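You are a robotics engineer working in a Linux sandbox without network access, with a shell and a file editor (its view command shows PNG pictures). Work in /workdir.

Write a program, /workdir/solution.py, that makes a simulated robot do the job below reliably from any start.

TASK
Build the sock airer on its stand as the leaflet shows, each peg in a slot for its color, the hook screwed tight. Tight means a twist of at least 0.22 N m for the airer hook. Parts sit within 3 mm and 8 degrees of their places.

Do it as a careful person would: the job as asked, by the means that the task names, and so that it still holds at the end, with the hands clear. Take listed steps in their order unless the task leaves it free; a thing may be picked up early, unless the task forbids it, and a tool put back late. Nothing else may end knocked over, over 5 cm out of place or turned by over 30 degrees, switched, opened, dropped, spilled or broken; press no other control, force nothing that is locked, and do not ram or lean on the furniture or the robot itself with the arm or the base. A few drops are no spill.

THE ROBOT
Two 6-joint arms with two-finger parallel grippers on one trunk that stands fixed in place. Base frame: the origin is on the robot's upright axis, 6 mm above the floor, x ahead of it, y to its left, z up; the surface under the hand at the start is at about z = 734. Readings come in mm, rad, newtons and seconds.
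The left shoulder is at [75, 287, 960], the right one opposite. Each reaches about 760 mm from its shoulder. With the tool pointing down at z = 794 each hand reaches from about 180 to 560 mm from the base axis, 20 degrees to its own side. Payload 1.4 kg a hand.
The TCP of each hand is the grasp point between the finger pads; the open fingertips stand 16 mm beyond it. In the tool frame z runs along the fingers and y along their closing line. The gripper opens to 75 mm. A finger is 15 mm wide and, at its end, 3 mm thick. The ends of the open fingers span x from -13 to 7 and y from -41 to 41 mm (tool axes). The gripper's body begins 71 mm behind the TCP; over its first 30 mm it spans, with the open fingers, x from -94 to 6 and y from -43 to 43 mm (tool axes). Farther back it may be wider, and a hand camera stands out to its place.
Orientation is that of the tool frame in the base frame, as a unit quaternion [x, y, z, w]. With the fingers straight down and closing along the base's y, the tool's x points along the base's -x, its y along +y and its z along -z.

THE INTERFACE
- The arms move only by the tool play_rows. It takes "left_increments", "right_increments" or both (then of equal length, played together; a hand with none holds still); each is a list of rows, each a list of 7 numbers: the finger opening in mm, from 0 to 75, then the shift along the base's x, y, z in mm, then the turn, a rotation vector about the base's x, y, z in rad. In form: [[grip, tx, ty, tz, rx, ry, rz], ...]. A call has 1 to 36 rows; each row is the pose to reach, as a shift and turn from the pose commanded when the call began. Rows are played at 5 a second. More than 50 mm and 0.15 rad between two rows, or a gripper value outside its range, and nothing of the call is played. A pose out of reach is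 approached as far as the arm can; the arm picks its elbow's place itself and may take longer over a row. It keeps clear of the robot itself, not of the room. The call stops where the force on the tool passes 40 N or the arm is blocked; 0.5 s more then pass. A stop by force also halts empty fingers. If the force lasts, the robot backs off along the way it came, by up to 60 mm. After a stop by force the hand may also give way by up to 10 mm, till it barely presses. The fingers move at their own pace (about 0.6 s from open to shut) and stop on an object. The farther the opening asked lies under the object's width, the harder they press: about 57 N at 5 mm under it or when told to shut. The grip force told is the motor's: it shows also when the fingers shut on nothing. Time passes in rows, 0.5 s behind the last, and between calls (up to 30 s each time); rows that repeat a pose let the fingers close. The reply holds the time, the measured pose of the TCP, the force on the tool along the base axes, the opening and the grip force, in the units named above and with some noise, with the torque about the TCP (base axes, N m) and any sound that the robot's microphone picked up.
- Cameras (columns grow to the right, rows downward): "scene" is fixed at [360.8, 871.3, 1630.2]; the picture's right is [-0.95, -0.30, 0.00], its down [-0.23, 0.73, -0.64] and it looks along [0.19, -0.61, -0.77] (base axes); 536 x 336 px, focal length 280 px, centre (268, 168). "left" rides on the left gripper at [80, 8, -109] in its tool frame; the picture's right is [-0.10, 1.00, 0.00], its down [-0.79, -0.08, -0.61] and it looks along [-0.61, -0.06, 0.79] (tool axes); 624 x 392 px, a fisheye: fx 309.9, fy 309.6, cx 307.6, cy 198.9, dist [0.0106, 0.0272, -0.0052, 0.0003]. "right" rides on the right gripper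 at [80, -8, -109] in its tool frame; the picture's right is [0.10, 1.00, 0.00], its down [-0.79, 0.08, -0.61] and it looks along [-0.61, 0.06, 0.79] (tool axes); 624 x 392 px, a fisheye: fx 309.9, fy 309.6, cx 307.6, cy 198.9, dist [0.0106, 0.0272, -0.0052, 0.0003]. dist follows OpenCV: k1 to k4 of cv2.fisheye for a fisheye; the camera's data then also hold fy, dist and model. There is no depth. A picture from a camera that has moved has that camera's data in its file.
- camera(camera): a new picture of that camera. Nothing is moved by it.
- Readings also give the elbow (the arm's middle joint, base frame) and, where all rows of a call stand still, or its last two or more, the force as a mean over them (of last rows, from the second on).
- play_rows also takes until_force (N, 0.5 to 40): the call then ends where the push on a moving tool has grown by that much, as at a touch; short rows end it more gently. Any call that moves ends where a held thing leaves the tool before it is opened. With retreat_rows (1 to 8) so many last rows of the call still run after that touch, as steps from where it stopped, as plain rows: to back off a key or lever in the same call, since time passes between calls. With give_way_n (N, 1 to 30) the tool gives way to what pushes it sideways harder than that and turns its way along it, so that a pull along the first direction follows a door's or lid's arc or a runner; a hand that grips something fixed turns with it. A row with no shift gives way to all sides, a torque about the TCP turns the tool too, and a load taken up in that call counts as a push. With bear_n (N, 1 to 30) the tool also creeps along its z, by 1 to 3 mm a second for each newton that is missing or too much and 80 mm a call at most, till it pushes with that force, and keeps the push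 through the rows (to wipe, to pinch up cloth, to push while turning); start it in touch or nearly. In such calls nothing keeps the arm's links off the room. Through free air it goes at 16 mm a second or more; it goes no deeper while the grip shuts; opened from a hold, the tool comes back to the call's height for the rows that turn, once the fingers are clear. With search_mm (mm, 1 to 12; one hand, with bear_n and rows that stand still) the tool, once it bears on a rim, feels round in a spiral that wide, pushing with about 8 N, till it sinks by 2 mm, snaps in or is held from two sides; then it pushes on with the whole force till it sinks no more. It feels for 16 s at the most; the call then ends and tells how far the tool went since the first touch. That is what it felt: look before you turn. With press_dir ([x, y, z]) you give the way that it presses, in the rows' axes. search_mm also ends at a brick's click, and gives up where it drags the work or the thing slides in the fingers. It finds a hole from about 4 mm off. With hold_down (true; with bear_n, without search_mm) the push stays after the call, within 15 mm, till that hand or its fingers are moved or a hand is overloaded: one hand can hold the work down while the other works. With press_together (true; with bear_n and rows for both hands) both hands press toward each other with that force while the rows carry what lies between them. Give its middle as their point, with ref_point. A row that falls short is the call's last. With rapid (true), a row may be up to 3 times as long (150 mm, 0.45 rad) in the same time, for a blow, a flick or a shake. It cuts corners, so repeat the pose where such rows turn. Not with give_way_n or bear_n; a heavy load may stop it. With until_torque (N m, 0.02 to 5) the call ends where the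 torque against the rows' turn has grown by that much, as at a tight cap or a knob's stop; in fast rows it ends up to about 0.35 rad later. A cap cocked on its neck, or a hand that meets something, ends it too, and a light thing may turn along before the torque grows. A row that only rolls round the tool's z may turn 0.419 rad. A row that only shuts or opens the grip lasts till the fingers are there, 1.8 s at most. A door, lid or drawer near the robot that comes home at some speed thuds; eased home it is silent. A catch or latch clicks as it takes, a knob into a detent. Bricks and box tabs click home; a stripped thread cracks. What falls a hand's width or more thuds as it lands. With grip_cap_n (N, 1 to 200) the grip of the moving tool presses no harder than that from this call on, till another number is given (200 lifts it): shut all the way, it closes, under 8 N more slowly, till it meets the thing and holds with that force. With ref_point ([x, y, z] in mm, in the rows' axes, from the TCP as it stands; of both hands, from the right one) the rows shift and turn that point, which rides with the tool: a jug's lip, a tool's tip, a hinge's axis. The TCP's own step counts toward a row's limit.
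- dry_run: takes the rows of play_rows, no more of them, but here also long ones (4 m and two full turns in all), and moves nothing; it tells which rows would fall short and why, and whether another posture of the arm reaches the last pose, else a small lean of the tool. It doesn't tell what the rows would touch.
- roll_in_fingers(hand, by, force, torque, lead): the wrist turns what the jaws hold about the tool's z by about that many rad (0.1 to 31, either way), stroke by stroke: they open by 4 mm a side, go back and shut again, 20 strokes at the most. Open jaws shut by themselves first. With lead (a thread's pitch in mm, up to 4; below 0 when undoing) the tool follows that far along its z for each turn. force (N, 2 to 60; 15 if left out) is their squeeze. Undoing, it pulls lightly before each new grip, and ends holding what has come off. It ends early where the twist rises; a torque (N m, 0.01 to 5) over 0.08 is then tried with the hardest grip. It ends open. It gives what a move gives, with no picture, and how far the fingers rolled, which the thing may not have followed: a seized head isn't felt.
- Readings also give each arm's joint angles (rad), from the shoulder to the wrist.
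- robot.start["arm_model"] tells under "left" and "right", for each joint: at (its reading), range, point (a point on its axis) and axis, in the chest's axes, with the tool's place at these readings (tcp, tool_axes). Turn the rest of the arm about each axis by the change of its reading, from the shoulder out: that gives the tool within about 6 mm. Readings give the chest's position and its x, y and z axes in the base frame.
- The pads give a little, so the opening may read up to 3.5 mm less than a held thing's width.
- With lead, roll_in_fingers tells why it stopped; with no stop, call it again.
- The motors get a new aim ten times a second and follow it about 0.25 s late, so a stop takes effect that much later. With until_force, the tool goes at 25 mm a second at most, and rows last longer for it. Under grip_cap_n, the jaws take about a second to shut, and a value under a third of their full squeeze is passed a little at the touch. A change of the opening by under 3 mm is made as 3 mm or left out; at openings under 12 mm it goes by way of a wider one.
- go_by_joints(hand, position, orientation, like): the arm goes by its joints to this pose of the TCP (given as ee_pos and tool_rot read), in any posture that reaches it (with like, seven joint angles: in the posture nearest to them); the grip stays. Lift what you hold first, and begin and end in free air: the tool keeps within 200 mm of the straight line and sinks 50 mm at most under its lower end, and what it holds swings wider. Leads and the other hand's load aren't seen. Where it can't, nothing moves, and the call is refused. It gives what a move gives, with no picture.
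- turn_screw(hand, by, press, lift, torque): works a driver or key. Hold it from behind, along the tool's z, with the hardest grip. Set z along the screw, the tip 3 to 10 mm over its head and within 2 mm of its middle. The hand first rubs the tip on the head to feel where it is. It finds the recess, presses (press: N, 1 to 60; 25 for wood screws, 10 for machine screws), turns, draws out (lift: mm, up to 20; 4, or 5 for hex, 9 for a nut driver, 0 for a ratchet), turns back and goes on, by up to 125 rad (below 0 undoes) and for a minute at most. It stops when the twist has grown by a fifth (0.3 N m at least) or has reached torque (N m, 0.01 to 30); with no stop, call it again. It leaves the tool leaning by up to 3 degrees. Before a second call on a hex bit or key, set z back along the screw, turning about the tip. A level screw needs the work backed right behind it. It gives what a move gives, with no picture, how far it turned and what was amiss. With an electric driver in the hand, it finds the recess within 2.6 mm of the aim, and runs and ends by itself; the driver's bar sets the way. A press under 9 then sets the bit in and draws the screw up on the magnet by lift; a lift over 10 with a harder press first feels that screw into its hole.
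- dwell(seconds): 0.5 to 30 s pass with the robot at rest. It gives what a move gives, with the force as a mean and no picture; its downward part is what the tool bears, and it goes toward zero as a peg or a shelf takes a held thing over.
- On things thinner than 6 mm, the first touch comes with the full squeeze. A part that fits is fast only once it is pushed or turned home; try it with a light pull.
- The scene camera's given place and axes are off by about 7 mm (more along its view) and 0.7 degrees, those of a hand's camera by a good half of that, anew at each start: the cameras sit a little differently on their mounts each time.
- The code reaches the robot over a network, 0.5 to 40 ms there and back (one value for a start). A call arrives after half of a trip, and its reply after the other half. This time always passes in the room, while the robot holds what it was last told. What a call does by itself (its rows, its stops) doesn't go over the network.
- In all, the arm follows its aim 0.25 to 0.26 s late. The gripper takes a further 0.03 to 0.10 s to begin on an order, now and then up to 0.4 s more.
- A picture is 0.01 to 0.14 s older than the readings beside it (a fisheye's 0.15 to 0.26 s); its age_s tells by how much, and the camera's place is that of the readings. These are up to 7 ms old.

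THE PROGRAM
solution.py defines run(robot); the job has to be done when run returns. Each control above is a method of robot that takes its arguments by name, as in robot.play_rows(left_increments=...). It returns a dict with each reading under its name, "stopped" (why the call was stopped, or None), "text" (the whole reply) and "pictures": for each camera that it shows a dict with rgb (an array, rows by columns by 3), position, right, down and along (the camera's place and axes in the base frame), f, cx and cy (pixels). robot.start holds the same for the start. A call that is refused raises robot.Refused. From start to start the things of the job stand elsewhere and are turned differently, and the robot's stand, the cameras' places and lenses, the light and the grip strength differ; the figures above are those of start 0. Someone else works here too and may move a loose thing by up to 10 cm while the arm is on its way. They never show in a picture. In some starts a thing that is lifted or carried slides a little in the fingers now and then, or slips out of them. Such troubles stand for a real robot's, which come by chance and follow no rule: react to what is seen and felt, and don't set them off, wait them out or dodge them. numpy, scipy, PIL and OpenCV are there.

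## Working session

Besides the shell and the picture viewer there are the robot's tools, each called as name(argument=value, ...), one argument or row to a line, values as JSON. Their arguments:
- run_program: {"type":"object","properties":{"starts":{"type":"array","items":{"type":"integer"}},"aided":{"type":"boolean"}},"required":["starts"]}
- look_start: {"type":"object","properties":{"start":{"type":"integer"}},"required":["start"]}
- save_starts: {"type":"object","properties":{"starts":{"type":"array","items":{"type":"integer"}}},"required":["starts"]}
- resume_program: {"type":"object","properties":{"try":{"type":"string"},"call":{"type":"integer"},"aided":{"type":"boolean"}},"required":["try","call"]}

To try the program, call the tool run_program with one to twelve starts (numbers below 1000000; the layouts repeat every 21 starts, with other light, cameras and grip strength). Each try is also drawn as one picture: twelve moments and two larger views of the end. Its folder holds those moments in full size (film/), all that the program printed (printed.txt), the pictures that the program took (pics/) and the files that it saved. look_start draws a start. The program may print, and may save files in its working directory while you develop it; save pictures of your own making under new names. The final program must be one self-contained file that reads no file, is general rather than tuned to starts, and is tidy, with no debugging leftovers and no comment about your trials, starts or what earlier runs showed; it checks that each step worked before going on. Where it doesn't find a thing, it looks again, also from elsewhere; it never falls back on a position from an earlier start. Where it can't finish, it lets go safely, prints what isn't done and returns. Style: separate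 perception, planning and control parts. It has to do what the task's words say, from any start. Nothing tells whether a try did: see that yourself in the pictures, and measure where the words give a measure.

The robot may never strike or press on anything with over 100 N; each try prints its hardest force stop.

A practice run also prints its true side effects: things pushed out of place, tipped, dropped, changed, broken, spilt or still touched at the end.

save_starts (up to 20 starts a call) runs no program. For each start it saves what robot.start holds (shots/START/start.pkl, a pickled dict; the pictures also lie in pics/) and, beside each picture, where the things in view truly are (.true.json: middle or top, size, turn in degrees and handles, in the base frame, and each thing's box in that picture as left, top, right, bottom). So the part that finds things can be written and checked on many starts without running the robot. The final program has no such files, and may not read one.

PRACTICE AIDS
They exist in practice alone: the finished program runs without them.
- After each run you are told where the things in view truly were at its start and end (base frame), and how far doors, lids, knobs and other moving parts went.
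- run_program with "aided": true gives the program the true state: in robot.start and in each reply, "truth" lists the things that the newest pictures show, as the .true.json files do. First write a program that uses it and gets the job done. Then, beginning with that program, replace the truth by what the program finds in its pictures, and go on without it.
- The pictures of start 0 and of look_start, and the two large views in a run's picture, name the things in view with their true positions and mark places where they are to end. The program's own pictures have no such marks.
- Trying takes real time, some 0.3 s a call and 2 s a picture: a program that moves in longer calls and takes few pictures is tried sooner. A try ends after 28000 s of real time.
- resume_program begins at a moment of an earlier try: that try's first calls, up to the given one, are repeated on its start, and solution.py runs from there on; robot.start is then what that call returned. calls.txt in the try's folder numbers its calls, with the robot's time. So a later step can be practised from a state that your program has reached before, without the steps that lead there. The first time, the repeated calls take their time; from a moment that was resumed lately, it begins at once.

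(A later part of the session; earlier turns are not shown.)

View /workdir/v/m.png

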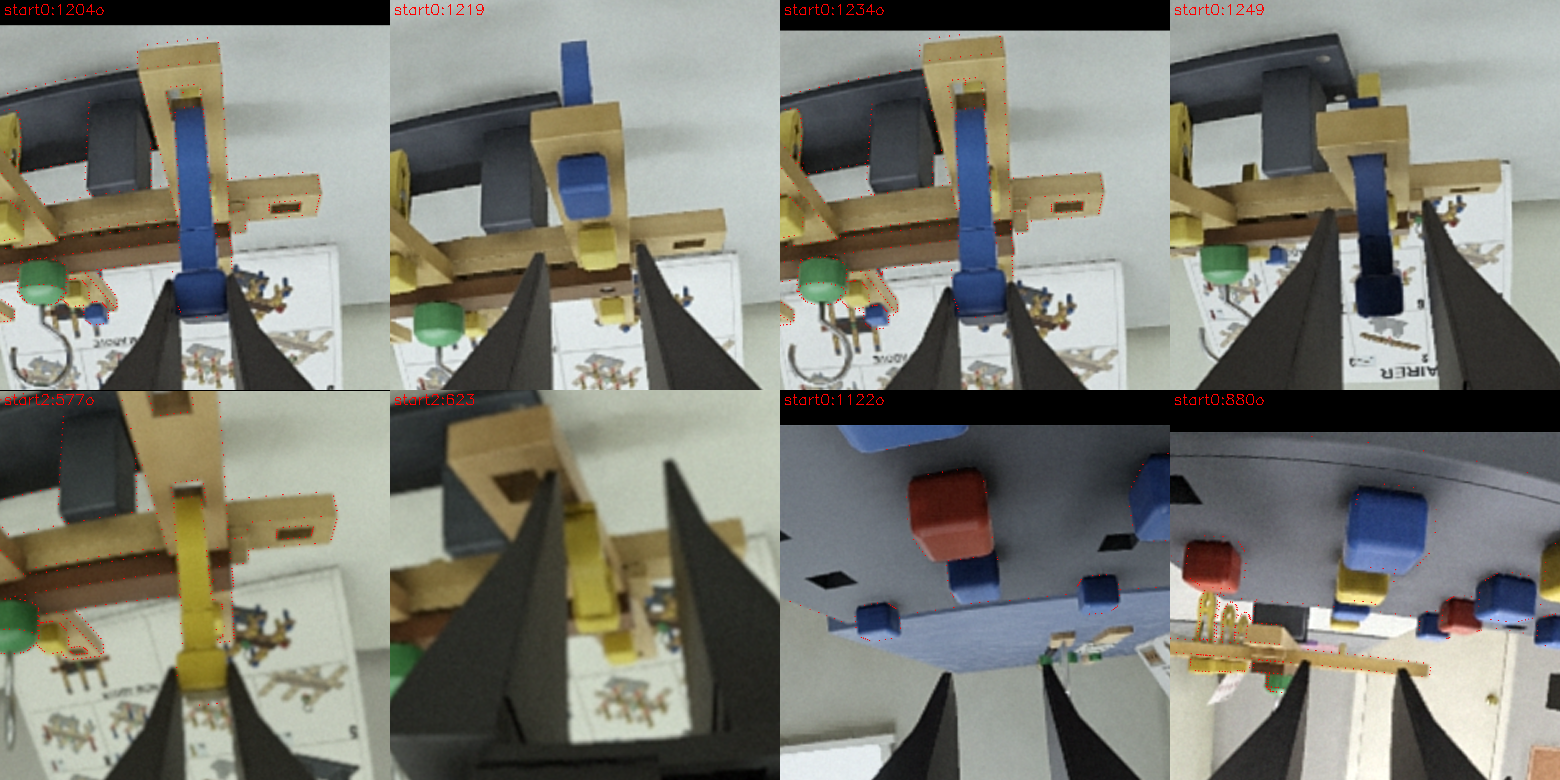

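```bash
cd /workdir && cp sol_full.py solution.py && wc -l src/*.py && cat sol_full.py && cat src/a_geometry.py src/b_shapes.py
```

```text
    99 src/a_geometry.py
   174 src/b_shapes.py
   192 src/c_arm.py
   186 src/d_pictures.py
   326 src/e_world.py
   323 src/f_detect.py
   124 src/g_space.py
   262 src/h_grasps.py
   194 src/j_control.py
   358 src/k_scout.py
   281 src/l_worker.py
   295 src/m_builder.py
  2814 total
import sys
sys.path.insert(0,'/workdir')
from exp import *
import traceback
def run(robot):
    J,rob=begin(robot,Builder);verbose(rob);A.print=lambda *a:(log('PRINT',rob.calls,*a),print(rob.calls,*a))
    B=A.Builder;A.Builder=lambda r:(setattr(A,"Builder",B),J)[1]
    try: A.run(rob)
    except Exception: log(traceback.format_exc());raise
    finally: checkpoint(J,rob,'end')
import contextlib
import functools
import itertools
import math
from dataclasses import dataclass, field, replace

import cv2
import numpy as np
from scipy import ndimage
from scipy.spatial import ConvexHull
from scipy.spatial.transform import Rotation

# =============================================================================
# Geometry. Lengths are in mm, angles in rad; a pose is a 4 x 4 matrix.
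# =============================================================================

DEG = math.pi / 180
X, Y, Z = np.eye(3)
DOWN = np.diag([-1.0, 1.0, -1.0])
UPRIGHT = 0.8  # the cosine of the tilt up to which a part counts as upright


def unit(v):
    v = np.asarray(v, float)
    return v / (np.linalg.norm(v, axis=-1, keepdims=True) + 1e-12)


def skew(v):
    return np.array([[0, -v[2], v[1]], [v[2], 0, -v[0]], [-v[1], v[0], 0]])


def rot(w):
    """Rotation matrix of a rotation vector."""
    angle = math.sqrt(w[0] * w[0] + w[1] * w[1] + w[2] * w[2])
    if angle < 1e-9:
        return np.eye(3)
    k = skew(w) / angle
    return np.eye(3) + math.sin(angle) * k + (1 - math.cos(angle)) * (k @ k)


def rotvec(r):
    return Rotation.from_matrix(r).as_rotvec()


def pose(p=(0, 0, 0), r=None):
    t = np.eye(4)
    t[:3, 3] = p
    if r is not None:
        t[:3, :3] = r
    return t


def poses(positions, rotations):
    t = np.zeros(np.broadcast_shapes(np.shape(positions)[:-1], np.shape(rotations)[:-2]) + (4, 4))
    t[..., :3, 3], t[..., :3, :3], t[..., 3, 3] = positions, rotations, 1
    return t


def flat_pose(p, yaw):
    return pose(p, rot(Z * yaw))


def inv(t):
    return pose(-t[:3, :3].T @ t[:3, 3], t[:3, :3].T)


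def apply(t, points):
    return np.asarray(points, float) @ t[:3, :3].T + t[:3, 3]


def shifted(t, d):
    return poses(t[..., :3, 3] + d, t[..., :3, :3])


def nudged(t, d):
    """The pose shifted by d[:3] and turned by d[3:] about its own origin, in world axes."""
    turn = rot(d[3:]) if d.ndim == 1 else Rotation.from_rotvec(d[:, 3:]).as_matrix()
    return poses(t[..., :3, 3] + d[..., :3], turn @ t[..., :3, :3])


def difference(a, b):
    """The nudge that takes pose b to pose a."""
    return np.r_[a[:3, 3] - b[:3, 3], rotvec(a[:3, :3] @ b[:3, :3].T)]


def yaw_of(t):
    return math.atan2(t[1, 0], t[0, 0])


def wrap(angle, period=2 * math.pi):
    return (angle + period / 2) % period - period / 2


def norm(v):
    return float(np.linalg.norm(v))


def grid(*axes):
    return np.array(list(itertools.product(*axes)), float).T
# =============================================================================
# The kit. Sizes are those of a kit of scale 1; the scale is measured at run time.
# =============================================================================

TABLE, WOOD, BROWN, DARK, STEEL, YELLOW, BLUE, RED, GREEN = range(9)


def corners(lo, hi):
    return np.array(list(itertools.product(*zip(lo, hi))), float)


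def ring(radius, z, sides=12):
    a = np.arange(sides) * 2 * math.pi / sides
    return np.c_[radius * np.cos(a), radius * np.sin(a), np.full(sides, z)]


class Shape:
    """Convex pieces for hiding and collisions, and edge samples for fitting pictures.

    An edge sample is a row: point, tangent, the two face normals, rounding radius (-1: a hole's rim), material.
    """

    def __init__(self):
        self.pieces, self.planes, self.material, self.edges = [], [], [], []

    def solid(self, points, material):
        hull = ConvexHull(points)
        self.pieces.append(hull.points)
        self.planes.append(np.unique(hull.equations.round(6) + 0.0, axis=0))
        self.material.append(material)
        return hull

    def edge(self, a, b, face_a, face_b, material, radius=0.0, spacing=4.0):
        a, b = np.array(a, float), np.array(b, float)
        count = int(max(1, min(40, round(norm(b - a) / spacing))))
        inset = radius * (np.array(face_a) + face_b)
        for t in (np.arange(count) + 1) / (count + 1):
            self.edges.append([*(a + t * (b - a) - inset), *unit(b - a), *face_a, *face_b, radius, material])

    def outline(self, points, material, radius=0.0, spacing=4.0):
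        hull = ConvexHull(points)
        normals = hull.equations[:, :3]
        for i, (triangle, neighbours) in enumerate(zip(hull.simplices, hull.neighbors)):
            for k, j in enumerate(neighbours):
                if i < j and normals[i] @ normals[j] < 0.9995:
                    a, b = hull.points[np.delete(triangle, k)]
                    trim = radius * unit(b - a)
                    self.edge(a + trim, b - trim, normals[i], normals[j], material, radius, spacing)

    def add(self, points, material, radius=0.0, spacing=4.0):
        self.solid(points, material)
        self.outline(points, material, radius, spacing)

    def slotted_strip(self, length, height, slots):
        half, side, (sx, sy) = length / 2, STRIP_WIDTH / 2, np.array(SLOT) / 2
        self.outline(corners((-half, -side, 0), (half, side, height)), WOOD)
        cuts = [-half] + [x + d for x in slots for d in (-sx, sx)] + [half]
        for a, b in zip(cuts[::2], cuts[1::2]):
            self.solid(corners((a, -sy, 0), (b, sy, height)), WOOD)
        for s in (-1, 1):
            self.solid(corners((-half, s * sy, 0), (half, s * side, height)), WOOD)
            for x in slots:
                self.edge((x - sx, s * sy, height), (x + sx, s * sy, height), Z, -s * Y, WOOD, spacing=3.5)
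                self.edge((x + s * sx, -sy, height), (x + s * sx, sy, height), Z, -s * X, WOOD, spacing=2.5)

    def hole(self, x, z, radius, material, up=1):
        for out in ring(1, 0):
            self.edges.append([*(radius * out + (x, 0, z)), -out[1], out[0], 0, *(up * Z), *-out, -1.0, material])

    def pin(self, x, bottom, top):
        self.solid(corners((x - PIN_RADIUS, -PIN_RADIUS, bottom), (x + PIN_RADIUS, PIN_RADIUS, top)), STEEL)

    def boxes(self):
        return [(piece.min(0), piece.max(0)) for piece in self.pieces]

    def filling(self, count=250):
        """Points spread through what is made of the first piece's material."""
        points = np.random.default_rng(0).uniform(self.low, self.high, (20 * count, 3))
        planes = self.planes[self.material == self.material[0]]
        return points[(planes[..., :3] @ points.T + planes[..., 3:] < 0).all(1).any(0)][:count]

    def done(self, *bounds):
        """Bounds are the few boxes that the arms keep clear of."""
        most = max(map(len, self.planes))
        self.planes = np.array([p[np.arange(most) % len(p)] for p in self.planes])
        self.low, self.high = np.vstack(self.pieces).min(0), np.vstack(self.pieces).max(0)
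        self.bounds = np.array(bounds or [(self.low, self.high)], float)
        self.material, self.edges = np.array(self.material), np.array(self.edges, float).reshape(-1, 14)
        return self


STRIP_WIDTH, SLOT, PIN_RADIUS = 28.0, (18.0, 12.2), 4.0
BAR_LENGTH, BAR_HEIGHT, INNER_SLOT, OUTER_SLOT = 270.0, 12.0, 60.0, 115.0
SPINE_LENGTH, SPINE_HEIGHT, SPINE_BLOCKS, END_SLOT, NOTCH_PITCH, NOTCH_WIDTH = 336.0, 14.0, 22.0, 148.0, 100.0, 29.4
SIDE_PIN_TOP, STUD_TOP = 36.0, 47.0
COVER_LENGTH, COVER_HEIGHT = 228.0, 10.0
POST_PITCH, POST_TOP, POST_PIN_TOP = 50.0, 75.0, 97.0
RACK_SIZE, RACK_PITCH = (216.0, 200.0, 66.0), (54.0, 50.0)
RACK_PEGS = ((YELLOW, BLUE, YELLOW, BLUE), (BLUE, RED, BLUE, YELLOW), (YELLOW, BLUE, YELLOW, BLUE), (None, None, RED, YELLOW))
CAP, PEG_NECK, PEG_REACH = (22.0, 16.0, 14.0), 13.7, 61.0
KNOB_RADIUS, KNOB_HEIGHT, KNOB_TOP, WIRE_RADIUS = 15.15, 15.9, 20.7, 2.0
WIRE = np.array([(0, 0, 22), (0, 0, 33)] + [(16 * math.cos(a), 0, 55 + 16 * math.sin(a)) for a in np.linspace(-35, 190, 8) * DEG])


def make_bar():
    shape = Shape()
    shape.slotted_strip(BAR_LENGTH, BAR_HEIGHT, (-OUTER_SLOT, -INNER_SLOT, INNER_SLOT, OUTER_SLOT))
    shape.hole(0, BAR_HEIGHT, 4.5, WOOD)
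    return shape.done()


def make_spine():
    shape, side = Shape(), STRIP_WIDTH / 2
    shape.slotted_strip(SPINE_LENGTH, SPINE_HEIGHT, (-END_SLOT, END_SLOT))
    for s in (-1, 1):
        for a, b in ((NOTCH_WIDTH / 2, NOTCH_PITCH - NOTCH_WIDTH / 2), (NOTCH_PITCH + NOTCH_WIDTH / 2, 124)):
            shape.add(corners((s * a, -side, SPINE_HEIGHT), (s * b, side, SPINE_BLOCKS)), WOOD, spacing=6)
        shape.hole(s * POST_PITCH, SPINE_BLOCKS, 4.4, WOOD)
        shape.pin(s * NOTCH_PITCH, SPINE_HEIGHT, SIDE_PIN_TOP)
    shape.pin(0, SPINE_HEIGHT, STUD_TOP)
    return shape.done(((-SPINE_LENGTH / 2, -side, 0), (SPINE_LENGTH / 2, side, SPINE_HEIGHT)),
                      *[box for box in shape.boxes() if box[0][2] == SPINE_HEIGHT])


def make_cover():
    shape = Shape()
    shape.add(corners((-COVER_LENGTH / 2, -STRIP_WIDTH / 2, 0), (COVER_LENGTH / 2, STRIP_WIDTH / 2, COVER_HEIGHT)), BROWN)
    for x in (-NOTCH_PITCH, 0, NOTCH_PITCH):
        shape.hole(x, COVER_HEIGHT, 4.5, BROWN)
    return shape.done()


def make_stand():
    shape = Shape()
    shape.add(corners((-85, -40, 0), (85, 40, 10)), DARK, 1.0, 7)
    for x in (-POST_PITCH, POST_PITCH):
        shape.add(corners((x - 15, -25, 0), (x + 15, 25, POST_TOP)), DARK, 1.0, 5)
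        shape.pin(x, POST_TOP, POST_PIN_TOP)
    return shape.done(*shape.boxes())


def make_rack():
    shape, (x, y, z) = Shape(), np.array(RACK_SIZE) * (0.5, 0.5, 1)
    shape.add(corners((-x, -y, z - 10), (x, y, z)), DARK, spacing=10)
    for s in (-1, 1):
        shape.add(corners((s * x, -y, 0), (s * (x - 8), y, z - 10)), DARK, spacing=14)
    return shape.done()


def make_peg(colour):
    """Its origin is under the cap, where it rests on a slot."""
    shape, (x, y, z) = Shape(), np.array(CAP) * (0.5, 0.5, 1)
    shape.add(corners((-x, -y, 0), (x, y, z)), colour, 2.0, 3.5)
    shape.add(corners((-8.4, -5.6, -PEG_NECK), (8.4, 5.6, 0)), colour)
    for profile in (((8, PEG_NECK), (6.2, 32)), ((6.2, 32), (7.3, 38), (7.3, 51), (3.4, PEG_REACH))):
        shape.add([(a * half, b * 5, -depth) for half, depth in profile for a in (-1, 1) for b in (-1, 1)], colour)
    return shape.done(shape.boxes()[0], ((-8, -5, -PEG_REACH), (8, 5, 0)))


def make_hook():
    """Its origin is in the knob's open face; the loop lies in the x-z plane."""
    shape = Shape()
    shape.add(np.r_[ring(KNOB_RADIUS, 0), ring(KNOB_RADIUS, KNOB_HEIGHT), ring(10.7, KNOB_TOP)], GREEN, spacing=3.5)
    shape.hole(0, 0, 4.2, GREEN, up=-1)
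    blob = WIRE_RADIUS * np.r_[np.eye(3), -np.eye(3)]
    for a, b in zip(WIRE[:-1], WIRE[1:]):
        shape.solid(np.r_[a + blob, b + blob], STEEL)
    return shape.done(((-12.5, -12.5, 0), (12.5, 12.5, KNOB_TOP)), (WIRE.min(0) - WIRE_RADIUS, WIRE.max(0) + WIRE_RADIUS))


BAR, SPINE, COVER, STAND, RACK, HOOK = make_bar(), make_spine(), make_cover(), make_stand(), make_rack(), make_hook()
PEGS = {colour: make_peg(colour) for colour in (YELLOW, BLUE, RED)}
RACK_SLOTS = [(np.array([(i - 1.5) * RACK_PITCH[0], (j - 1.5) * RACK_PITCH[1], RACK_SIZE[2]]), colour)
              for j, row in enumerate(RACK_PEGS) for i, colour in enumerate(row) if colour]
```

```bash
cd /workdir && cat src/c_arm.py src/g_space.py
```

```text
# =============================================================================
# The arm: kinematics as read, and the errors that lie between reading and truth.
# =============================================================================

HANDS = ('left', 'right')
MOVING_JOINTS = [0, 1, 3, 4, 5, 6]
ELBOW_MIN = 0.33
STIFFNESS = np.array([80.0, 80.0, 80.0, 10.0, 10.0, 10.0])  # N m per rad that the command leads by
FRICTION_LEAD = np.array([3.5, 10.0, 8.0, 6.0, 6.0, 3.5]) * 1e-3

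# The error terms of one arm, and how large each may be before anything has been seen. The offsets turn the tool
# more than they shift it: the joints make up for them, but for SHIFT and TRIM and by MOST_TRIM at the most.
# DRIFT is what the other terms leave unexplained.
BASE, OFFSET, SAG, PLAY, BACKLASH, MOUNT, DRIFT, TRIM, SHIFT = (slice(a, a + 6) for a in range(0, 54, 6))
ERROR_SIGMA = np.r_[[1.5, 1.5, 1.5], np.array([0.5, 1.0, 1.0]) * DEG,
                    np.array([0.7, 0.7, 0.7, 3.5, 2.5, 2.5]) * DEG,
                    np.array([0, 0.08, 0.15, 0.4, 0.4, 0.3]) * DEG,
                    np.array([0, 0, 0, 0.1, 0.12, 0.08]) * DEG,
                    np.array([0.15, 0.04, 0.04, 0.04, 0.05, 0.05]) * DEG,
                    [3.5, 3.5, 3.5], np.array([0.4, 0.4, 0.4]) * DEG,
                    [0.8, 0.8, 0.8], np.array([0.13, 0.13, 0.13]) * DEG,
                    np.full(6, 0.6 * DEG), [4.5, 4.5, 4]]
MOST_TRIM = 0.15


def turns(axis, angles):
    """Rotation matrices about one of the coordinate axes."""
    r = np.zeros(np.shape(angles) + (3, 3))
    i, j = (axis + 1) % 3, (axis + 2) % 3
    r[..., axis, axis] = 1
    r[..., i, i] = r[..., j, j] = np.cos(angles)
    r[..., j, i] = np.sin(angles)
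    r[..., i, j] = -r[..., j, i]
    return r


class Arm:
    """A swivel, three pitch joints in one plane, a wrist yaw and a roll. The right arm mirrors the left.

    Places in the arm's plane are complex numbers: reach + 1j * height.
    """

    def __init__(self, start, side):
        model = start['arm_model'][side]
        self.side = side
        self.sign = 1 if side == 'left' else -1
        mirror = np.array([1, self.sign, 1])
        self.mirror = np.outer(np.r_[mirror, 1], np.r_[mirror, 1])
        at, axes, points, limits = (np.array(model[k])[MOVING_JOINTS] for k in ('at', 'axis', 'point', 'range'))
        points = points + start['chest position']
        self.low, self.high = limits.T.copy()
        self.low[2] = ELBOW_MIN
        wrist = points[4] + axes[4] * ((points[5] - points[4]) @ axes[4])
        self.to_wrist = np.array(model['tool_axes']) @ (wrist - model['tcp'] - start['chest position']) * mirror
        self.foot = points[0] * (1, 1, 0)
        radial = np.array([math.cos(at[0]), -self.sign * math.sin(at[0]), 0])
        chain = np.array([complex((p - self.foot) @ radial, p[2]) for p in (*points[1:4], wrist)])
        self.shoulder = chain[0]
        self.links = np.diff(chain) * np.exp(1j * np.cumsum(at[1:4]))
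        self.errors = np.zeros(len(ERROR_SIGMA))
        self.camera_mount = None
        self.levers = 1000 * self.jacobian(self.ik(pose(self.foot + (380, 0, 830), DOWN)))[:3].T

    def chain(self, q):
        """Shoulder, elbow, fore wrist and wrist in the base frame."""
        links = self.links * np.exp(-1j * np.cumsum(q[..., 1:4], -1))
        places = self.shoulder + np.cumsum(np.concatenate([0 * links[..., :1], links], -1), -1)
        swivel = -self.sign * q[..., :1]
        return self.foot + np.stack([places.real * np.cos(swivel), places.real * np.sin(swivel), places.imag], -1)

    def fk(self, q):
        q = np.asarray(q, float)
        t = np.zeros(q.shape[:-1] + (4, 4))
        t[..., :3, :3] = (turns(2, -q[..., 0]) @ turns(1, q[..., 1:4].sum(-1) - math.pi)
                          @ turns(0, q[..., 4] - math.pi / 2) @ turns(2, q[..., 5]) @ DOWN)
        t[..., :3, 3] = self.chain(q)[..., 3, :] * (1, self.sign, 1) - t[..., :3, :3] @ self.to_wrist
        t[..., 3, 3] = 1
        return t * self.mirror

    def ik(self, t):
        """Joint angles for tool poses. Beyond reach the elbow's angle falls under its limit."""
        t = t * self.mirror
        r = t[..., :3, :3]
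        wrist = t[..., :3, 3] + r @ self.to_wrist - self.foot * (1, self.sign, 1)
        swivel = np.arctan2(wrist[..., 1], wrist[..., 0])
        r = turns(2, -swivel) @ r
        pitch = math.pi - np.arctan2(r[..., 0, 2], -r[..., 2, 2])
        lean = np.arcsin(np.clip(r[..., 1, 2], -1, 1))
        r = turns(0, -lean) @ turns(1, math.pi - pitch) @ r @ DOWN
        span = np.hypot(wrist[..., 0], wrist[..., 1]) + 1j * wrist[..., 2] - self.shoulder - self.links[2] * np.exp(-1j * pitch)
        a, b = np.abs(self.links[:2])
        cosine = (np.abs(span) ** 2 - a * a - b * b) / (2 * a * b)
        elbow = np.arccos(np.clip(cosine, -1, 1)) + np.angle(self.links[1] / self.links[0]) - np.maximum(cosine - 1, 0)
        shoulder = np.angle((self.links[0] + self.links[1] * np.exp(-1j * elbow)) / span)
        return np.stack([-swivel, shoulder, elbow, pitch - shoulder - elbow, lean + math.pi / 2,
                         np.arctan2(r[..., 1, 0], r[..., 0, 0])], -1)

    def jacobian(self, q):
        """The tool's shift in m and turn in rad for each rad of each joint."""
        t = self.fk(q + np.r_[np.zeros((1, 6)), 1e-5 * np.eye(6)])
        spin = t[1:, :3, :3] @ t[0, :3, :3].T
        return np.c_[(t[1:, :3, 3] - t[0, :3, 3]) / 1000, spin[:, 2, 1], spin[:, 0, 2], spin[:, 1, 0]].T * 1e5

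    def lead_for(self, q, force, twist=0.0):
        """By how much the command has to lead for the tool to exert a force, and a twist about the upright."""
        return self.jacobian(q).T @ np.r_[force, 0, 0, twist] / STIFFNESS

    def loads(self, q):
        """Roughly what gravity loads each joint with, in N m."""
        shoulder, elbow, fore, wrist = np.moveaxis(self.chain(q), -2, 0)
        t = self.fk(q)
        hand = t[..., :3, 3] + t[..., :3, :3] @ (-35, 0, -90)
        frame = turns(2, -self.sign * q[..., 0])
        yaw_axis = self.sign * (frame @ turns(1, q[..., 1:4].sum(-1) - math.pi))[..., 0]

        def moment(axis, point, masses):
            lever = sum(mass * (place - point) for mass, place in masses)
            return 9.81e-3 * (lever[..., 0] * axis[..., 1] - lever[..., 1] * axis[..., 0])

        masses = [(1.4, (shoulder + elbow) / 2), (1.0, (elbow + fore) / 2), (0.4, fore), (0.4, wrist), (0.8, hand)]
        return np.stack([0 * q[..., 0], moment(frame[..., 1], shoulder, masses), moment(frame[..., 1], elbow, masses[1:]),
                         moment(frame[..., 1], fore, masses[3:]), moment(yaw_axis, wrist, masses[4:]),
                         moment(-self.sign * t[..., :3, 2], wrist, masses[4:])], -1)

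    def joint_errors(self, q, last_way, errors):
        t, loads = self.fk(q), self.loads(q)
        shift = errors[..., SHIFT] - errors[..., OFFSET] @ self.levers
        trim = errors[..., TRIM] + 1000 * (self.ik(shifted(t, shift / 1000)) - self.ik(t))
        trim /= np.maximum(1, np.abs(trim).max(-1, keepdims=True) / MOST_TRIM)
        return (trim + errors[..., OFFSET] + errors[..., SAG] * loads + errors[..., PLAY] * np.tanh(loads / 0.05)
                - errors[..., BACKLASH] * last_way)

    def base_error(self, errors):
        centre = self.foot + Z * self.shoulder.imag
        return nudged(pose(centre), errors[..., BASE]) @ pose(-centre)

    def true_tool(self, q, last_way=0, errors=None):
        """Where the tool truly is when the joints read q."""
        errors = self.errors if errors is None else errors
        q = np.asarray(q, float)
        return nudged(self.base_error(errors) @ self.fk(q + self.joint_errors(q, last_way, errors)), errors[..., DRIFT])

    def readings_for(self, t, rounds=3):
        """What the joints read when the tool truly is at t."""
        true = self.ik(inv(self.base_error(self.errors)) @ nudged(t, -self.errors[DRIFT]))
        q = true - self.errors[OFFSET]
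        near = self.slack(q) > -0.25
        for _ in range(rounds):
            q[near] = true[near] - self.joint_errors(np.clip(q[near], self.low, self.high), 0, self.errors)
        return q

    def slack(self, q):
        """How far the joints stay inside their ranges."""
        return np.minimum(q - self.low, self.high - q).min(-1)

    def mount(self, errors=None):
        """The camera's pose in the tool frame."""
        return nudged(self.camera_mount, (self.errors if errors is None else errors)[..., MOUNT])

    def joints_from(self, reply):
        """The joint readings, sharpened by the reading of the TCP."""
        q = np.array(reply[self.side + '_joint angles'])[MOVING_JOINTS]
        jacobian = 1000 * self.jacobian(q)[:3]
        miss = reply[self.side + '_ee_pos'] - self.fk(q)[:3, 3]
        return q + jacobian.T @ np.linalg.solve(jacobian @ jacobian.T + 1e5 * np.eye(3), miss)


# The gripper in the tool frame. A finger's outline as the camera sees it: x, y beyond the pad, z.
FINGER_OUTLINE = np.array([(-84, 3.5, -66), (-33, 0.7, -18), (-6, 0, 14), (5.5, 0, 15.3), (6.8, 2.4, 13.5),
                           (7.3, 6.6, -14), (7, 22, -50), (7, 25.5, -66)])
FULL_GAP = 75.0


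def finger_outline(side, gap, steps=6):
    along = np.linspace(0, len(FINGER_OUTLINE) - 1, steps * (len(FINGER_OUTLINE) - 1) + 1)
    points = np.stack([np.interp(along, range(len(FINGER_OUTLINE)), column) for column in FINGER_OUTLINE.T], 1)
    return (points + Y * gap / 2) * (1, side, 1)


@functools.lru_cache(64)
def gripper_balls(gap, sign=0):
    """Balls (x, y, z, radius) that stand for the gripper's fingers and body, and for the camera of the arm with this sign."""
    balls = []
    for z in (14, 10, 5, 0, -6, -13, -21, -30, -40, -52, -66):
        front, back = np.interp(z, (-66, -18, 14), (-82, -31, -4.5)), np.interp(z, (-66, 0, 14), (0, 5, 4))
        radius = np.interp(z, (-66, -50, -14, 14), (14, 12, 3.8, 1.5))
        for x in np.linspace(front, back, 2 + int((back - front) / (radius + 3))):
            balls += [(x, side * (gap / 2 + radius), z, radius) for side in (-1, 1)]
    balls += [(x, y, -84, 16) for x in (-82, -63, -44, -25, -6) for y in (-36, -18, 0, 18, 36)]
    balls += [(-44, 0, -122, 40), (-44, 0, -170, 42), (86, 9 * sign, -117, 21)]
    balls += [(x, sign * (x + 44) / 14, -120, 7) for x in range(0, 65, 9)]
    return np.array(balls)
# =============================================================================
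# Planning 1: free space, ways through it, and places to look from.
# =============================================================================

TRUNK = pose((0, 0, 700)), np.array([172.0, 400.0, 230.0])
FAR = 60.0


def shape_balls(shape, scale):
    """Points along the edges of a shape's bounds, as balls."""
    points = []
    for lo, hi in shape.bounds:
        longest = np.argmax(hi - lo)
        points += itertools.product(*(np.linspace(lo[k], hi[k], 2 + int((hi[k] - lo[k]) / 14) * (k == longest)) for k in range(3)))
    return np.c_[np.array(points) * scale, np.zeros(len(points))]


def carried(balls, t):
    return np.c_[apply(t, balls[:, :3]), balls[:, 3]]


class Space:
    """The table and boxes on it. Solids are (shape, pose, scale); mishaps are tool poses at which a step went wrong."""

    def __init__(self, floor, solids, fixtures=(TRUNK,), mishaps=()):
        boxes = [*fixtures] + [(t @ pose(scale * (lo + hi) / 2), scale * (hi - lo) / 2)
                               for shape, t, scale in solids for lo, hi in shape.bounds]
        self.floor, self.mishaps = floor, mishaps
        self.frames, self.halves = np.array([inv(t) for t, _ in boxes]), np.array([half for _, half in boxes])

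    def risk(self, tools):
        """How many mishaps there have been near each tool pose."""
        return sum((np.linalg.norm((tools - t)[..., :3, 3], axis=-1) < 45) & ((tools * t)[..., :3, :3].sum((-1, -2)) > 2.88) for t in self.mishaps)

    def box_distances(self, points, near=slice(None)):
        frames = self.frames[near]
        local = (points @ frames[:, :3, :3].reshape(-1, 3).T).reshape(len(points), -1, 3) + frames[:, :3, 3]
        beyond = np.abs(local) - self.halves[near]
        return np.sqrt((np.maximum(beyond, 0) ** 2).sum(2)) + np.minimum(beyond.max(2), 0)

    def clearance(self, t, balls, floor=True):
        """The least distance of balls that ride with each pose from anything, up to FAR."""
        middle = (balls[:, :3].min(0) + balls[:, :3].max(0)) / 2
        size = (np.linalg.norm(balls[:, :3] - middle, axis=1) + balls[:, 3]).max()
        result = []
        for one in np.reshape(t, (-1, 4, 4)):
            points = apply(one, balls[:, :3])
            lowest = (points[:, 2] - balls[:, 3]).min()
            least = min(FAR, lowest - self.floor if floor else FAR)
            near = self.box_distances(apply(one, middle[None]))[0] < size + FAR
            if near.any():
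                least = min(least, (self.box_distances(points, near).min(1) - balls[:, 3]).min())
            result.append(least)
        return np.reshape(result, np.shape(t)[:-2])


def joint_line(arm, waypoints, length=32.0, turn=0.11):
    """Postures along straight lines in joint space, in steps of at most this length and turn; without the first."""
    path = []
    for a, b in zip(waypoints[:-1], waypoints[1:]):
        t = arm.fk(np.linspace(a, b, 9))
        spin = np.arccos(np.clip((np.einsum('nij,nij->n', t[1:, :3, :3], t[:-1, :3, :3]) - 1) / 2, -1, 1))
        steps = 8 * max(np.linalg.norm(np.diff(t[:, :3, 3], axis=0), axis=1).max() / length, spin.max() / turn)
        path.append(np.linspace(a, b, max(1, math.ceil(steps)) + 1)[1:])
    return np.concatenate(path)


def find_way(arm, start, goal, space, balls):
    """Waypoints from one posture to another that keep clear, by raising the arm as far as needed."""
    ends = space.clearance(arm.true_tool(np.array([start, goal])), balls)
    places = arm.fk(np.array([start, goal]))[:, :3, 3]

    def raised(q, height, back):
        t = arm.fk(q)
        inward = unit((arm.foot - t[:3, 3]) * (1, 1, 0))
        for extra in range(0, 130, 10):
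            via = arm.ik(shifted(t, Z * height + inward * (back + extra)))
            if via[2] > min(q[2], 0.55):
                break
        return np.clip(via, arm.low + 0.03, arm.high - 0.03)

    def spare(waypoints):
        path = joint_line(arm, waypoints, 16, 0.08)
        away = np.linalg.norm(arm.fk(path)[:, None, :3, 3] - places, axis=2)
        needed = np.minimum(24, (np.minimum(ends, 24) - 4 + 0.2 * away).min(1))
        room = space.clearance(arm.true_tool(path), balls)
        return (room - needed).min() - 100 * (room.min() < min(3, ends.min() - 3))

    def ways_out(q):
        steps = arm.ik(shifted(arm.fk(q), np.vstack([ring(radius, 0) for radius in (30, 65, 110)])))
        return [[q, step, raised(step, space.floor + 260 - arm.fk(q)[2, 3], 0)] for step in [q, *steps[arm.slack(steps) > 0]]]

    def ways():
        yield [start, goal]
        for top, back in ((25, 0), (60, 0), (100, 20), (150, 40), (100, 110), (210, 60)):
            yield [start, *(raised(q, places[:, 2].max() + top - place[2], back) for q, place in zip((start, goal), places)), goal]
        yield max(ways_out(start), key=spare) + max(ways_out(goal), key=spare)[::-1]

    best = (-25, None)
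    for waypoints in ways():
        best = max(best, (spare(waypoints), waypoints), key=lambda way: way[0])
        if best[0] >= 0:
            break
    return best[1]


def posture_at(arm, azimuth, radius, height, pitch, roll=0.0):
    """The posture with the tool leaning outward at this place; azimuth is toward the arm's own side."""
    heading = rot(Z * arm.sign * azimuth)
    t = pose(arm.foot + heading @ (radius, 0, height), heading @ rot(-Y * pitch) @ rot(Z * roll) @ DOWN)
    return np.clip(arm.ik(t), arm.low + 0.1, arm.high - 0.1)


def viewpoints(arm, lens, point, distance, roll=None, least_elbow=0.6):
    """Postures that show a point ahead of the fingers, the steepest and nearest first."""
    rolls = np.arange(-105, 106, 35) * DEG if roll is None else [roll]
    pitch, lean, spin, away = grid(np.arange(-10, 56, 8) * DEG, np.arange(-24, 25, 12) * DEG, rolls, distance * np.array([1, 1.15, 1.35, 1.6, 2]))
    heading = math.atan2(*(point - arm.foot)[1::-1])
    r = turns(2, heading) @ turns(1, -pitch) @ turns(0, lean) @ turns(2, spin) @ DOWN
    mount = arm.mount()
    sight = r @ (mount[:3, :3] @ lens.rays(lens.centre - (0, 0.27 * lens.f[1])))
    q = arm.readings_for(poses(point - sight * away[:, None] - r @ mount[:3, 3], r))
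    cost = away / distance + 2.5 * (1 + sight[:, 2]) + 0.15 * np.abs(spin) + 0.3 * np.abs(lean)
    return q[[k for k in np.argsort(cost) if arm.slack(q[k]) > 0.1 and q[k, 2] > least_elbow]]
```

```bash
cd /workdir && cat src/h_grasps.py
```

```text
# =============================================================================
# Planning 2: ways to hold a part, and which of them take it from where it is to where it belongs.
# =============================================================================

JAW_PLAY, HOOK_PLAY, HOVER = 12.0, 30.0, 22.0
TIP_REACH, TIP_HALF_WIDTH, MOST_TILT = 15.5, 6.0, 64
REGRASP_COST, OVERHANG_COST, MISHAP_COST, TILTED_TURN_COST, MOST_LEGS = 3.0, 5.0, 0.7, 7.0, 3


@dataclass
class Grasps:
    """Tool poses in the part's frame, what speaks against each, and the part's width between the pads."""
    tools: np.ndarray
    costs: np.ndarray
    widths: np.ndarray
    upright_only: np.ndarray

    @staticmethod
    def of(found, upright_only=()):
        every = [*upright_only, *found]
        return Grasps(*(np.array([one[k] for one in every]) for k in range(3)), np.arange(len(every)) < len(upright_only))


def pinches(point, closing, width, rooms, cost=0.0, step=4):
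    """Pinches about a point, tilted about the closing line. For each (up, room), the tips stay within that room under the point."""
    up = unit(rooms[0][0] - closing * (closing @ rooms[0][0]))
    for y, tilt in itertools.product((closing, -closing), np.arange(-MOST_TILT, MOST_TILT + 1, step) * DEG):
        r = np.c_[np.cross(y, -up), y, -up] @ rot(Y * tilt)
        backs = [TIP_REACH + (TIP_HALF_WIDTH * abs(way @ r[:, 0]) - room) / -(way @ r[:, 2]) for way, room in rooms if way @ r[:, 2] < -0.4]
        yield pose(point - max([3.0, *backs]) * r[:, 2], r), cost + 0.8 * (tilt + 10 * DEG) ** 2, width


def pinches_of(shape, scale, up):
    """How a part can be pinched while this direction of its frame points up."""
    found = []
    if shape is HOOK:
        point, width, on_face = scale * Z * KNOB_HEIGHT / 2, 1.93 * scale * KNOB_RADIUS, (Z, scale * KNOB_HEIGHT / 2 - 3)
        if up[2] > UPRIGHT:
            for closing in ring(1, 0)[2:5]:
                found += pinches(point, closing, width, [on_face])
        else:
            found += pinches(point, unit(np.cross(up, Z)), width, [(up, scale * KNOB_RADIUS - 5), on_face])
    elif shape in PEGS.values():
        size = scale * np.array(CAP)
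        for k, closing in enumerate((X, Y)):
            if abs(up[k]) < 0.75:
                rooms = [(up, size[1 - k] / 2 - 2)] * int(up[2] < UPRIGHT) + [(Z, size[2] / 2 - 3.5)]
                found += pinches(Z * size[2] / 2, closing, size[k], rooms, cost=1 - k)
    elif abs(up[1]) < up[2]:
        size = scale * (shape.bounds[0, 1] - shape.bounds[0, 0])
        for x in np.linspace(9 - size[0] / 2, size[0] / 2 - 9, 2 * round(size[0] / 30) + 1):
            found += pinches(np.array([x, 0, size[2] / 2]), Y, size[1], [(up, size[2] / 2 - 2)], (x / 110) ** 2, 8)
    alone = Space(-np.inf, [(shape, np.eye(4), scale)], fixtures=())
    return [one for one in found if alone.clearance(one[0], gripper_balls(one[2] + JAW_PLAY)) > 1.5]


@dataclass(eq=False)
class Station:
    """Where a part is taken or let go."""
    parent: object  # None is the table; an arm already holds the part
    local: np.ndarray
    place: np.ndarray
    depth: float = 0.0  # over which pins or a slot guide the part
    cost: float = 0.0
    play: float = JAW_PLAY
    body: Body = None
    turn: float = 0.0  # that the part has to be given there, clockwise
    rest: np.ndarray = None  # where it comes to rest on its parent
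    slide: np.ndarray = None  # the first move of dragging it there
    righted: np.ndarray = None  # where it stands after being let go leaning

    @property
    def lift(self):
        return self.depth + HOVER

    def tools(self, grasps, which, step):
        """The tool's poses for some of the grasps, over the part's turn."""
        turned = [nudged(self.place, np.r_[0, 0, 0, -Z * turn]) for turn in np.linspace(0, self.turn, 1 + math.ceil(self.turn / step))]
        tools = np.array(turned)[:, None] @ grasps.tools[which]
        return tools if self.righted is None else np.where(grasps.upright_only[which, None, None], self.righted @ grasps.tools[which], tools)


@dataclass
class Leg:
    arm: Arm
    grasp: np.ndarray
    width: float
    source: Station
    goal: Station


def strain(arm, tools):
    """What speaks against these tool poses; infinite out of reach."""
    q = arm.readings_for(tools, 1)
    slack, lean = arm.slack(q), np.abs(q[..., 4] - math.pi / 2)
    wrist = np.linalg.norm((arm.chain(q)[..., 3, :] - arm.foot)[..., :2], axis=-1)
    cost = 2 * np.maximum(0, 0.9 - q[..., 2]) + 3 * np.maximum(0, 0.25 - slack) + 0.3 * lean ** 2 + 3 * np.maximum(0, lean - 1)
    return np.where((slack > 0.05) & (wrist > 170), cost, np.inf)


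def room_for(space, arm, gap, tool, lift):
    """The gripper's clearance at a pose and straight above it. The fingertips may come a little closer."""
    balls = gripper_balls(gap, arm.sign)
    tips = balls[:, 2] > 8
    room = space.clearance(tool, balls[tips]) + 1
    for height in np.linspace(0, lift, 2 + int(lift / 25)):
        if room > 0:
            room = min(room, space.clearance(shifted(tool, Z * height), balls[~tips]))
    return room


def cheapest_chain(table, first, between, last, direct):
    """The cost and the (station, way, station) legs of the best chain in a table of costs by station and way of holding."""
    rows, arrived, trail, best = first, np.zeros(len(first)), [], (np.inf, [])
    for _ in range(MOST_LEGS):
        options = arrived[:, None] + table[rows]
        holding, origin = options.min(0), rows[options.argmin(0)]
        ends = holding + table[last]
        if ends.min() < best[0] and (trail or direct):
            goal, way = np.unravel_index(ends.argmin(), ends.shape)
            legs = [(origin[way], way, last[goal])]
            for earlier_origin, ways in trail[::-1]:
                way = ways[legs[0][0] - between[0]]
                legs.insert(0, (earlier_origin[way], way, legs[0][0]))
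            best = ends.min(), legs
        if not len(between) or best[0] < holding.min() + REGRASP_COST:
            break
        options = holding + table[between]
        trail.append((origin, options.argmin(1)))
        rows, arrived = between, options.min(1) + REGRASP_COST
    return best


def cost_table(arms, grasps, space, stations):
    """What speaks against each way of holding at each station, as far as that can be told without looking for collisions."""
    balls = gripper_balls(grasps.widths.min() + JAW_PLAY)[-40:]
    heights = np.array([apply(tool, balls[:, :3]) for tool in grasps.tools])
    table = np.full((len(stations), len(arms), len(grasps.tools)), np.inf)
    for rows, station in zip(table, stations):
        up = station.place[2]
        fit = ((heights @ up[:3] + up[3] - balls[:, 3]).min(1) > space.floor) & ~(grasps.upright_only & (up[2] < UPRIGHT))
        if station.turn:
            fit &= -grasps.tools[:, 2, 2] > math.cos(MOST_TILT * DEG)
        tools = station.tools(grasps, fit, 1.1)
        costs = grasps.costs[fit] / 2 + station.cost + MISHAP_COST * space.risk(tools[0]) ** 2
        costs += TILTED_TURN_COST * (1 + tools[0, :, 2, 2]) * (station.turn > 0)
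        tools = np.r_[tools, shifted(tools[:1], Z * station.lift)]
        rows[:, fit] = [strain(arm, tools).max(0) + costs for arm in arms]
    return table.reshape(len(stations), -1)


def plan_route(arms, grasps, space, sources, goals, stops=(), later_space=None):
    """The cost and the legs of the best way from a source to a goal, by way of stops where needed.

    A source on an arm is held with the last of the grasps.
    With a later space, the part has to go to a stop first, and all but its first pick-up has to fit into that space.
    """
    if not goals or not sources or not len(grasps.tools):
        return np.inf, []
    stations, count, checked = [*sources, *goals, *stops], len(grasps.tools), set()
    first, last, between = np.split(np.arange(len(stations)), [len(sources), len(sources) + len(goals)])
    table = cost_table(arms, grasps, space, stations)
    if isinstance(sources[0].parent, Arm):
        way = (arms.index(sources[0].parent) + 1) * count - 1
        table[0], table[0, way] = np.inf, 0
        checked.add((0, way))
    while True:
        cost, legs = cheapest_chain(table, first, between, last, direct=not later_space)
        unchecked = {(k, way) for a, way, b in legs for k in (a, b)} - checked
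        if not unchecked:
            return cost, [Leg(arms[way // count], grasps.tools[way % count], grasps.widths[way % count], stations[a], stations[b])
                          for a, way, b in legs]
        checked |= unchecked
        for k, way in unchecked:
            station, (arm, grasp) = stations[k], divmod(way, count)
            room = functools.partial(room_for, space if k in first else later_space or space, arms[arm], grasps.widths[grasp] + station.play)
            tools = station.tools(grasps, [grasp], 0.3)[:, 0]
            least = min(room(tool, station.lift) for tool in tools)
            table[k, way] += 0.12 * max(0, 10 - least) + OVERHANG_COST * (room(tools[0], 130) < 2) if least > 2 else np.inf


def plan_strokes(arms, space, centre, scale):
    """For the knob of a hook at this place: the arm, the grasp and the run of yaws that turn it farthest at one go."""
    yaws, best = np.arange(0, 360, 6) * DEG, (-np.inf, None)
    for arm, (grasp, cost, width) in itertools.product(arms, pinches_of(HOOK, scale, Z)):
        if grasp[1, 1] < 0.99:
            continue
        tools = poses(centre, turns(2, yaws)) @ grasp
        free = strain(arm, tools) < 1.45
        free[free] = [room_for(space, arm, width + HOOK_PLAY, tool, 0) > 2 for tool in tools[free]]
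        runs = [np.argmin(np.r_[np.roll(free, -k), False]) for k in range(len(yaws))]
        k = np.argmax(runs)
        span = (runs[k] - 1) * yaws[1]
        if span > 0.6 and min(span, math.pi) - cost > best[0]:
            spare = max(0, span - math.pi - 0.2) / 2
            best = min(span, math.pi) - cost, (arm, grasp, width, yaws[k] + spare, yaws[k] + span - spare)
    return best[1]


def top_points(shape, t, scale):
    """Where a fingertip can press on a part that lies about, the best place first."""
    if shape is HOOK:
        inside = [Z * KNOB_HEIGHT / 2] + [WIRE[2:].mean(0)] * int(t[2, 2] < UPRIGHT)
    elif shape in PEGS.values():
        inside = [-Z * PEG_NECK / 2, Z * CAP[2] / 2, -Z * 44]
    else:
        inside = [X * x for x in sorted(np.linspace(10 - shape.high[0], shape.high[0] - 10, 12), key=abs)]
    points = apply(t, scale * np.array(inside))
    depths = np.array([cast([(shape, t, scale)], point + 1000 * Z, unit(ring(6, -1000, 6)))[0] for point in points])
    heights = np.where(np.isfinite(depths), 1000 - depths, 0)
    return [point + Z * row.max() for point, row in zip(points, heights) if np.ptp(row) < 4 or abs(t[2, 2]) < UPRIGHT]


def plan_touch(arms, space, points, way=np.zeros(3)):
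    """The arm and the pose in which shut fingers best touch one of the points from above and can follow a way from there."""
    pitch, lean, roll = grid(np.arange(-8, 65, 6) * DEG, np.arange(-30, 31, 15) * DEG, np.arange(-90, 91, 45) * DEG)
    options = []
    for arm, (rank, point) in itertools.product(arms, enumerate(points)):
        r = turns(2, math.atan2(*(point - arm.foot)[1::-1])) @ turns(1, -pitch) @ turns(0, lean) @ turns(2, roll) @ DOWN
        tools = poses(point + np.outer(np.abs(r[:, 2]) @ (TIP_HALF_WIDTH, 2, 0), Z) - (TIP_REACH - 0.5) * r[..., 2], r)
        costs = strain(arm, shifted(tools, np.array([0 * Z, Z * HOVER, way, way + Z * HOVER])[:, None])).max(0)
        costs += 0.15 * rank + 1 + r[:, 2, 2] + 0.2 * np.abs(roll)
        options += [(cost, arm, tool) for cost, tool in zip(costs, tools) if np.isfinite(cost)]
    for _, arm, tool in sorted(options, key=lambda option: option[0]):
        balls = gripper_balls(0, arm.sign)
        path = shifted(tool, np.r_[np.linspace(0 * Z, way, 2 + int(norm(way) / 20)), [Z * HOVER, way + Z * HOVER]])
        if all(space.clearance(one, balls[balls[:, 2] < 3]) > 3.5 for one in path):
            return arm, tool
    return None


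def free_places(top, room, balls, attitudes, near, count):
    """Poses for a part on the table, picked from all over the cells that have room; with each, the room it leaves."""
    rng = np.random.default_rng(0)
    cells = np.argwhere(room > 30)
    if not len(cells):
        return []
    centres = top.xy[tuple(cells[rng.integers(len(cells), size=60 * count)].T)]
    places = (poses(np.c_[centres, np.zeros(len(centres))], turns(2, rng.uniform(0, 2 * math.pi, len(centres))))
              @ np.array(attitudes)[rng.integers(len(attitudes), size=len(centres))])
    points = np.einsum('nij,kj->nki', places[:, :2, :3], balls[:, :3]) + places[:, None, :2, 3]
    left = room[top.cells(points @ (1, 1j))].min(1)
    order = np.argsort(np.linalg.norm(centres - near[:2], axis=1) * rng.uniform(0.1, 1, len(centres)) + 1e6 * (left < 18))
    return [(places[k], left[k]) for k in order[:count] if left[k] >= 18]


def slides(room_at, points, step=15.0, farthest=330.0):
    """Where points on the table can be slid to in one straight move or two: (first move, whole shift, cost) for each place."""
    lengths = np.arange(1, farthest / step) * step
    moves = ring(1, 0, 24)[:, None] * lengths[:, None]
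    least = np.minimum(room_at(points) - 2, 12)

    def reachable(origin):
        needed = np.minimum(least + 0.04 * (norm(origin) + lengths[:, None]), 12)
        return moves[np.cumprod((room_at(points + origin + moves[:, :, None]) > needed).all(2), axis=1) > 0]

    found, firsts = {}, reachable(np.zeros(3))
    for first, second in [(first, np.zeros(3)) for first in firsts] + [(first, second) for first in firsts[::3] for second in reachable(first)[::2]]:
        cost, cell = (norm(first) + norm(second) + 60 * second.any()) / 100, tuple(((first + second) / (2 * step)).round())
        if cell not in found or cost < found[cell][2]:
            found[cell] = first, first + second, cost
    return list(found.values())
```

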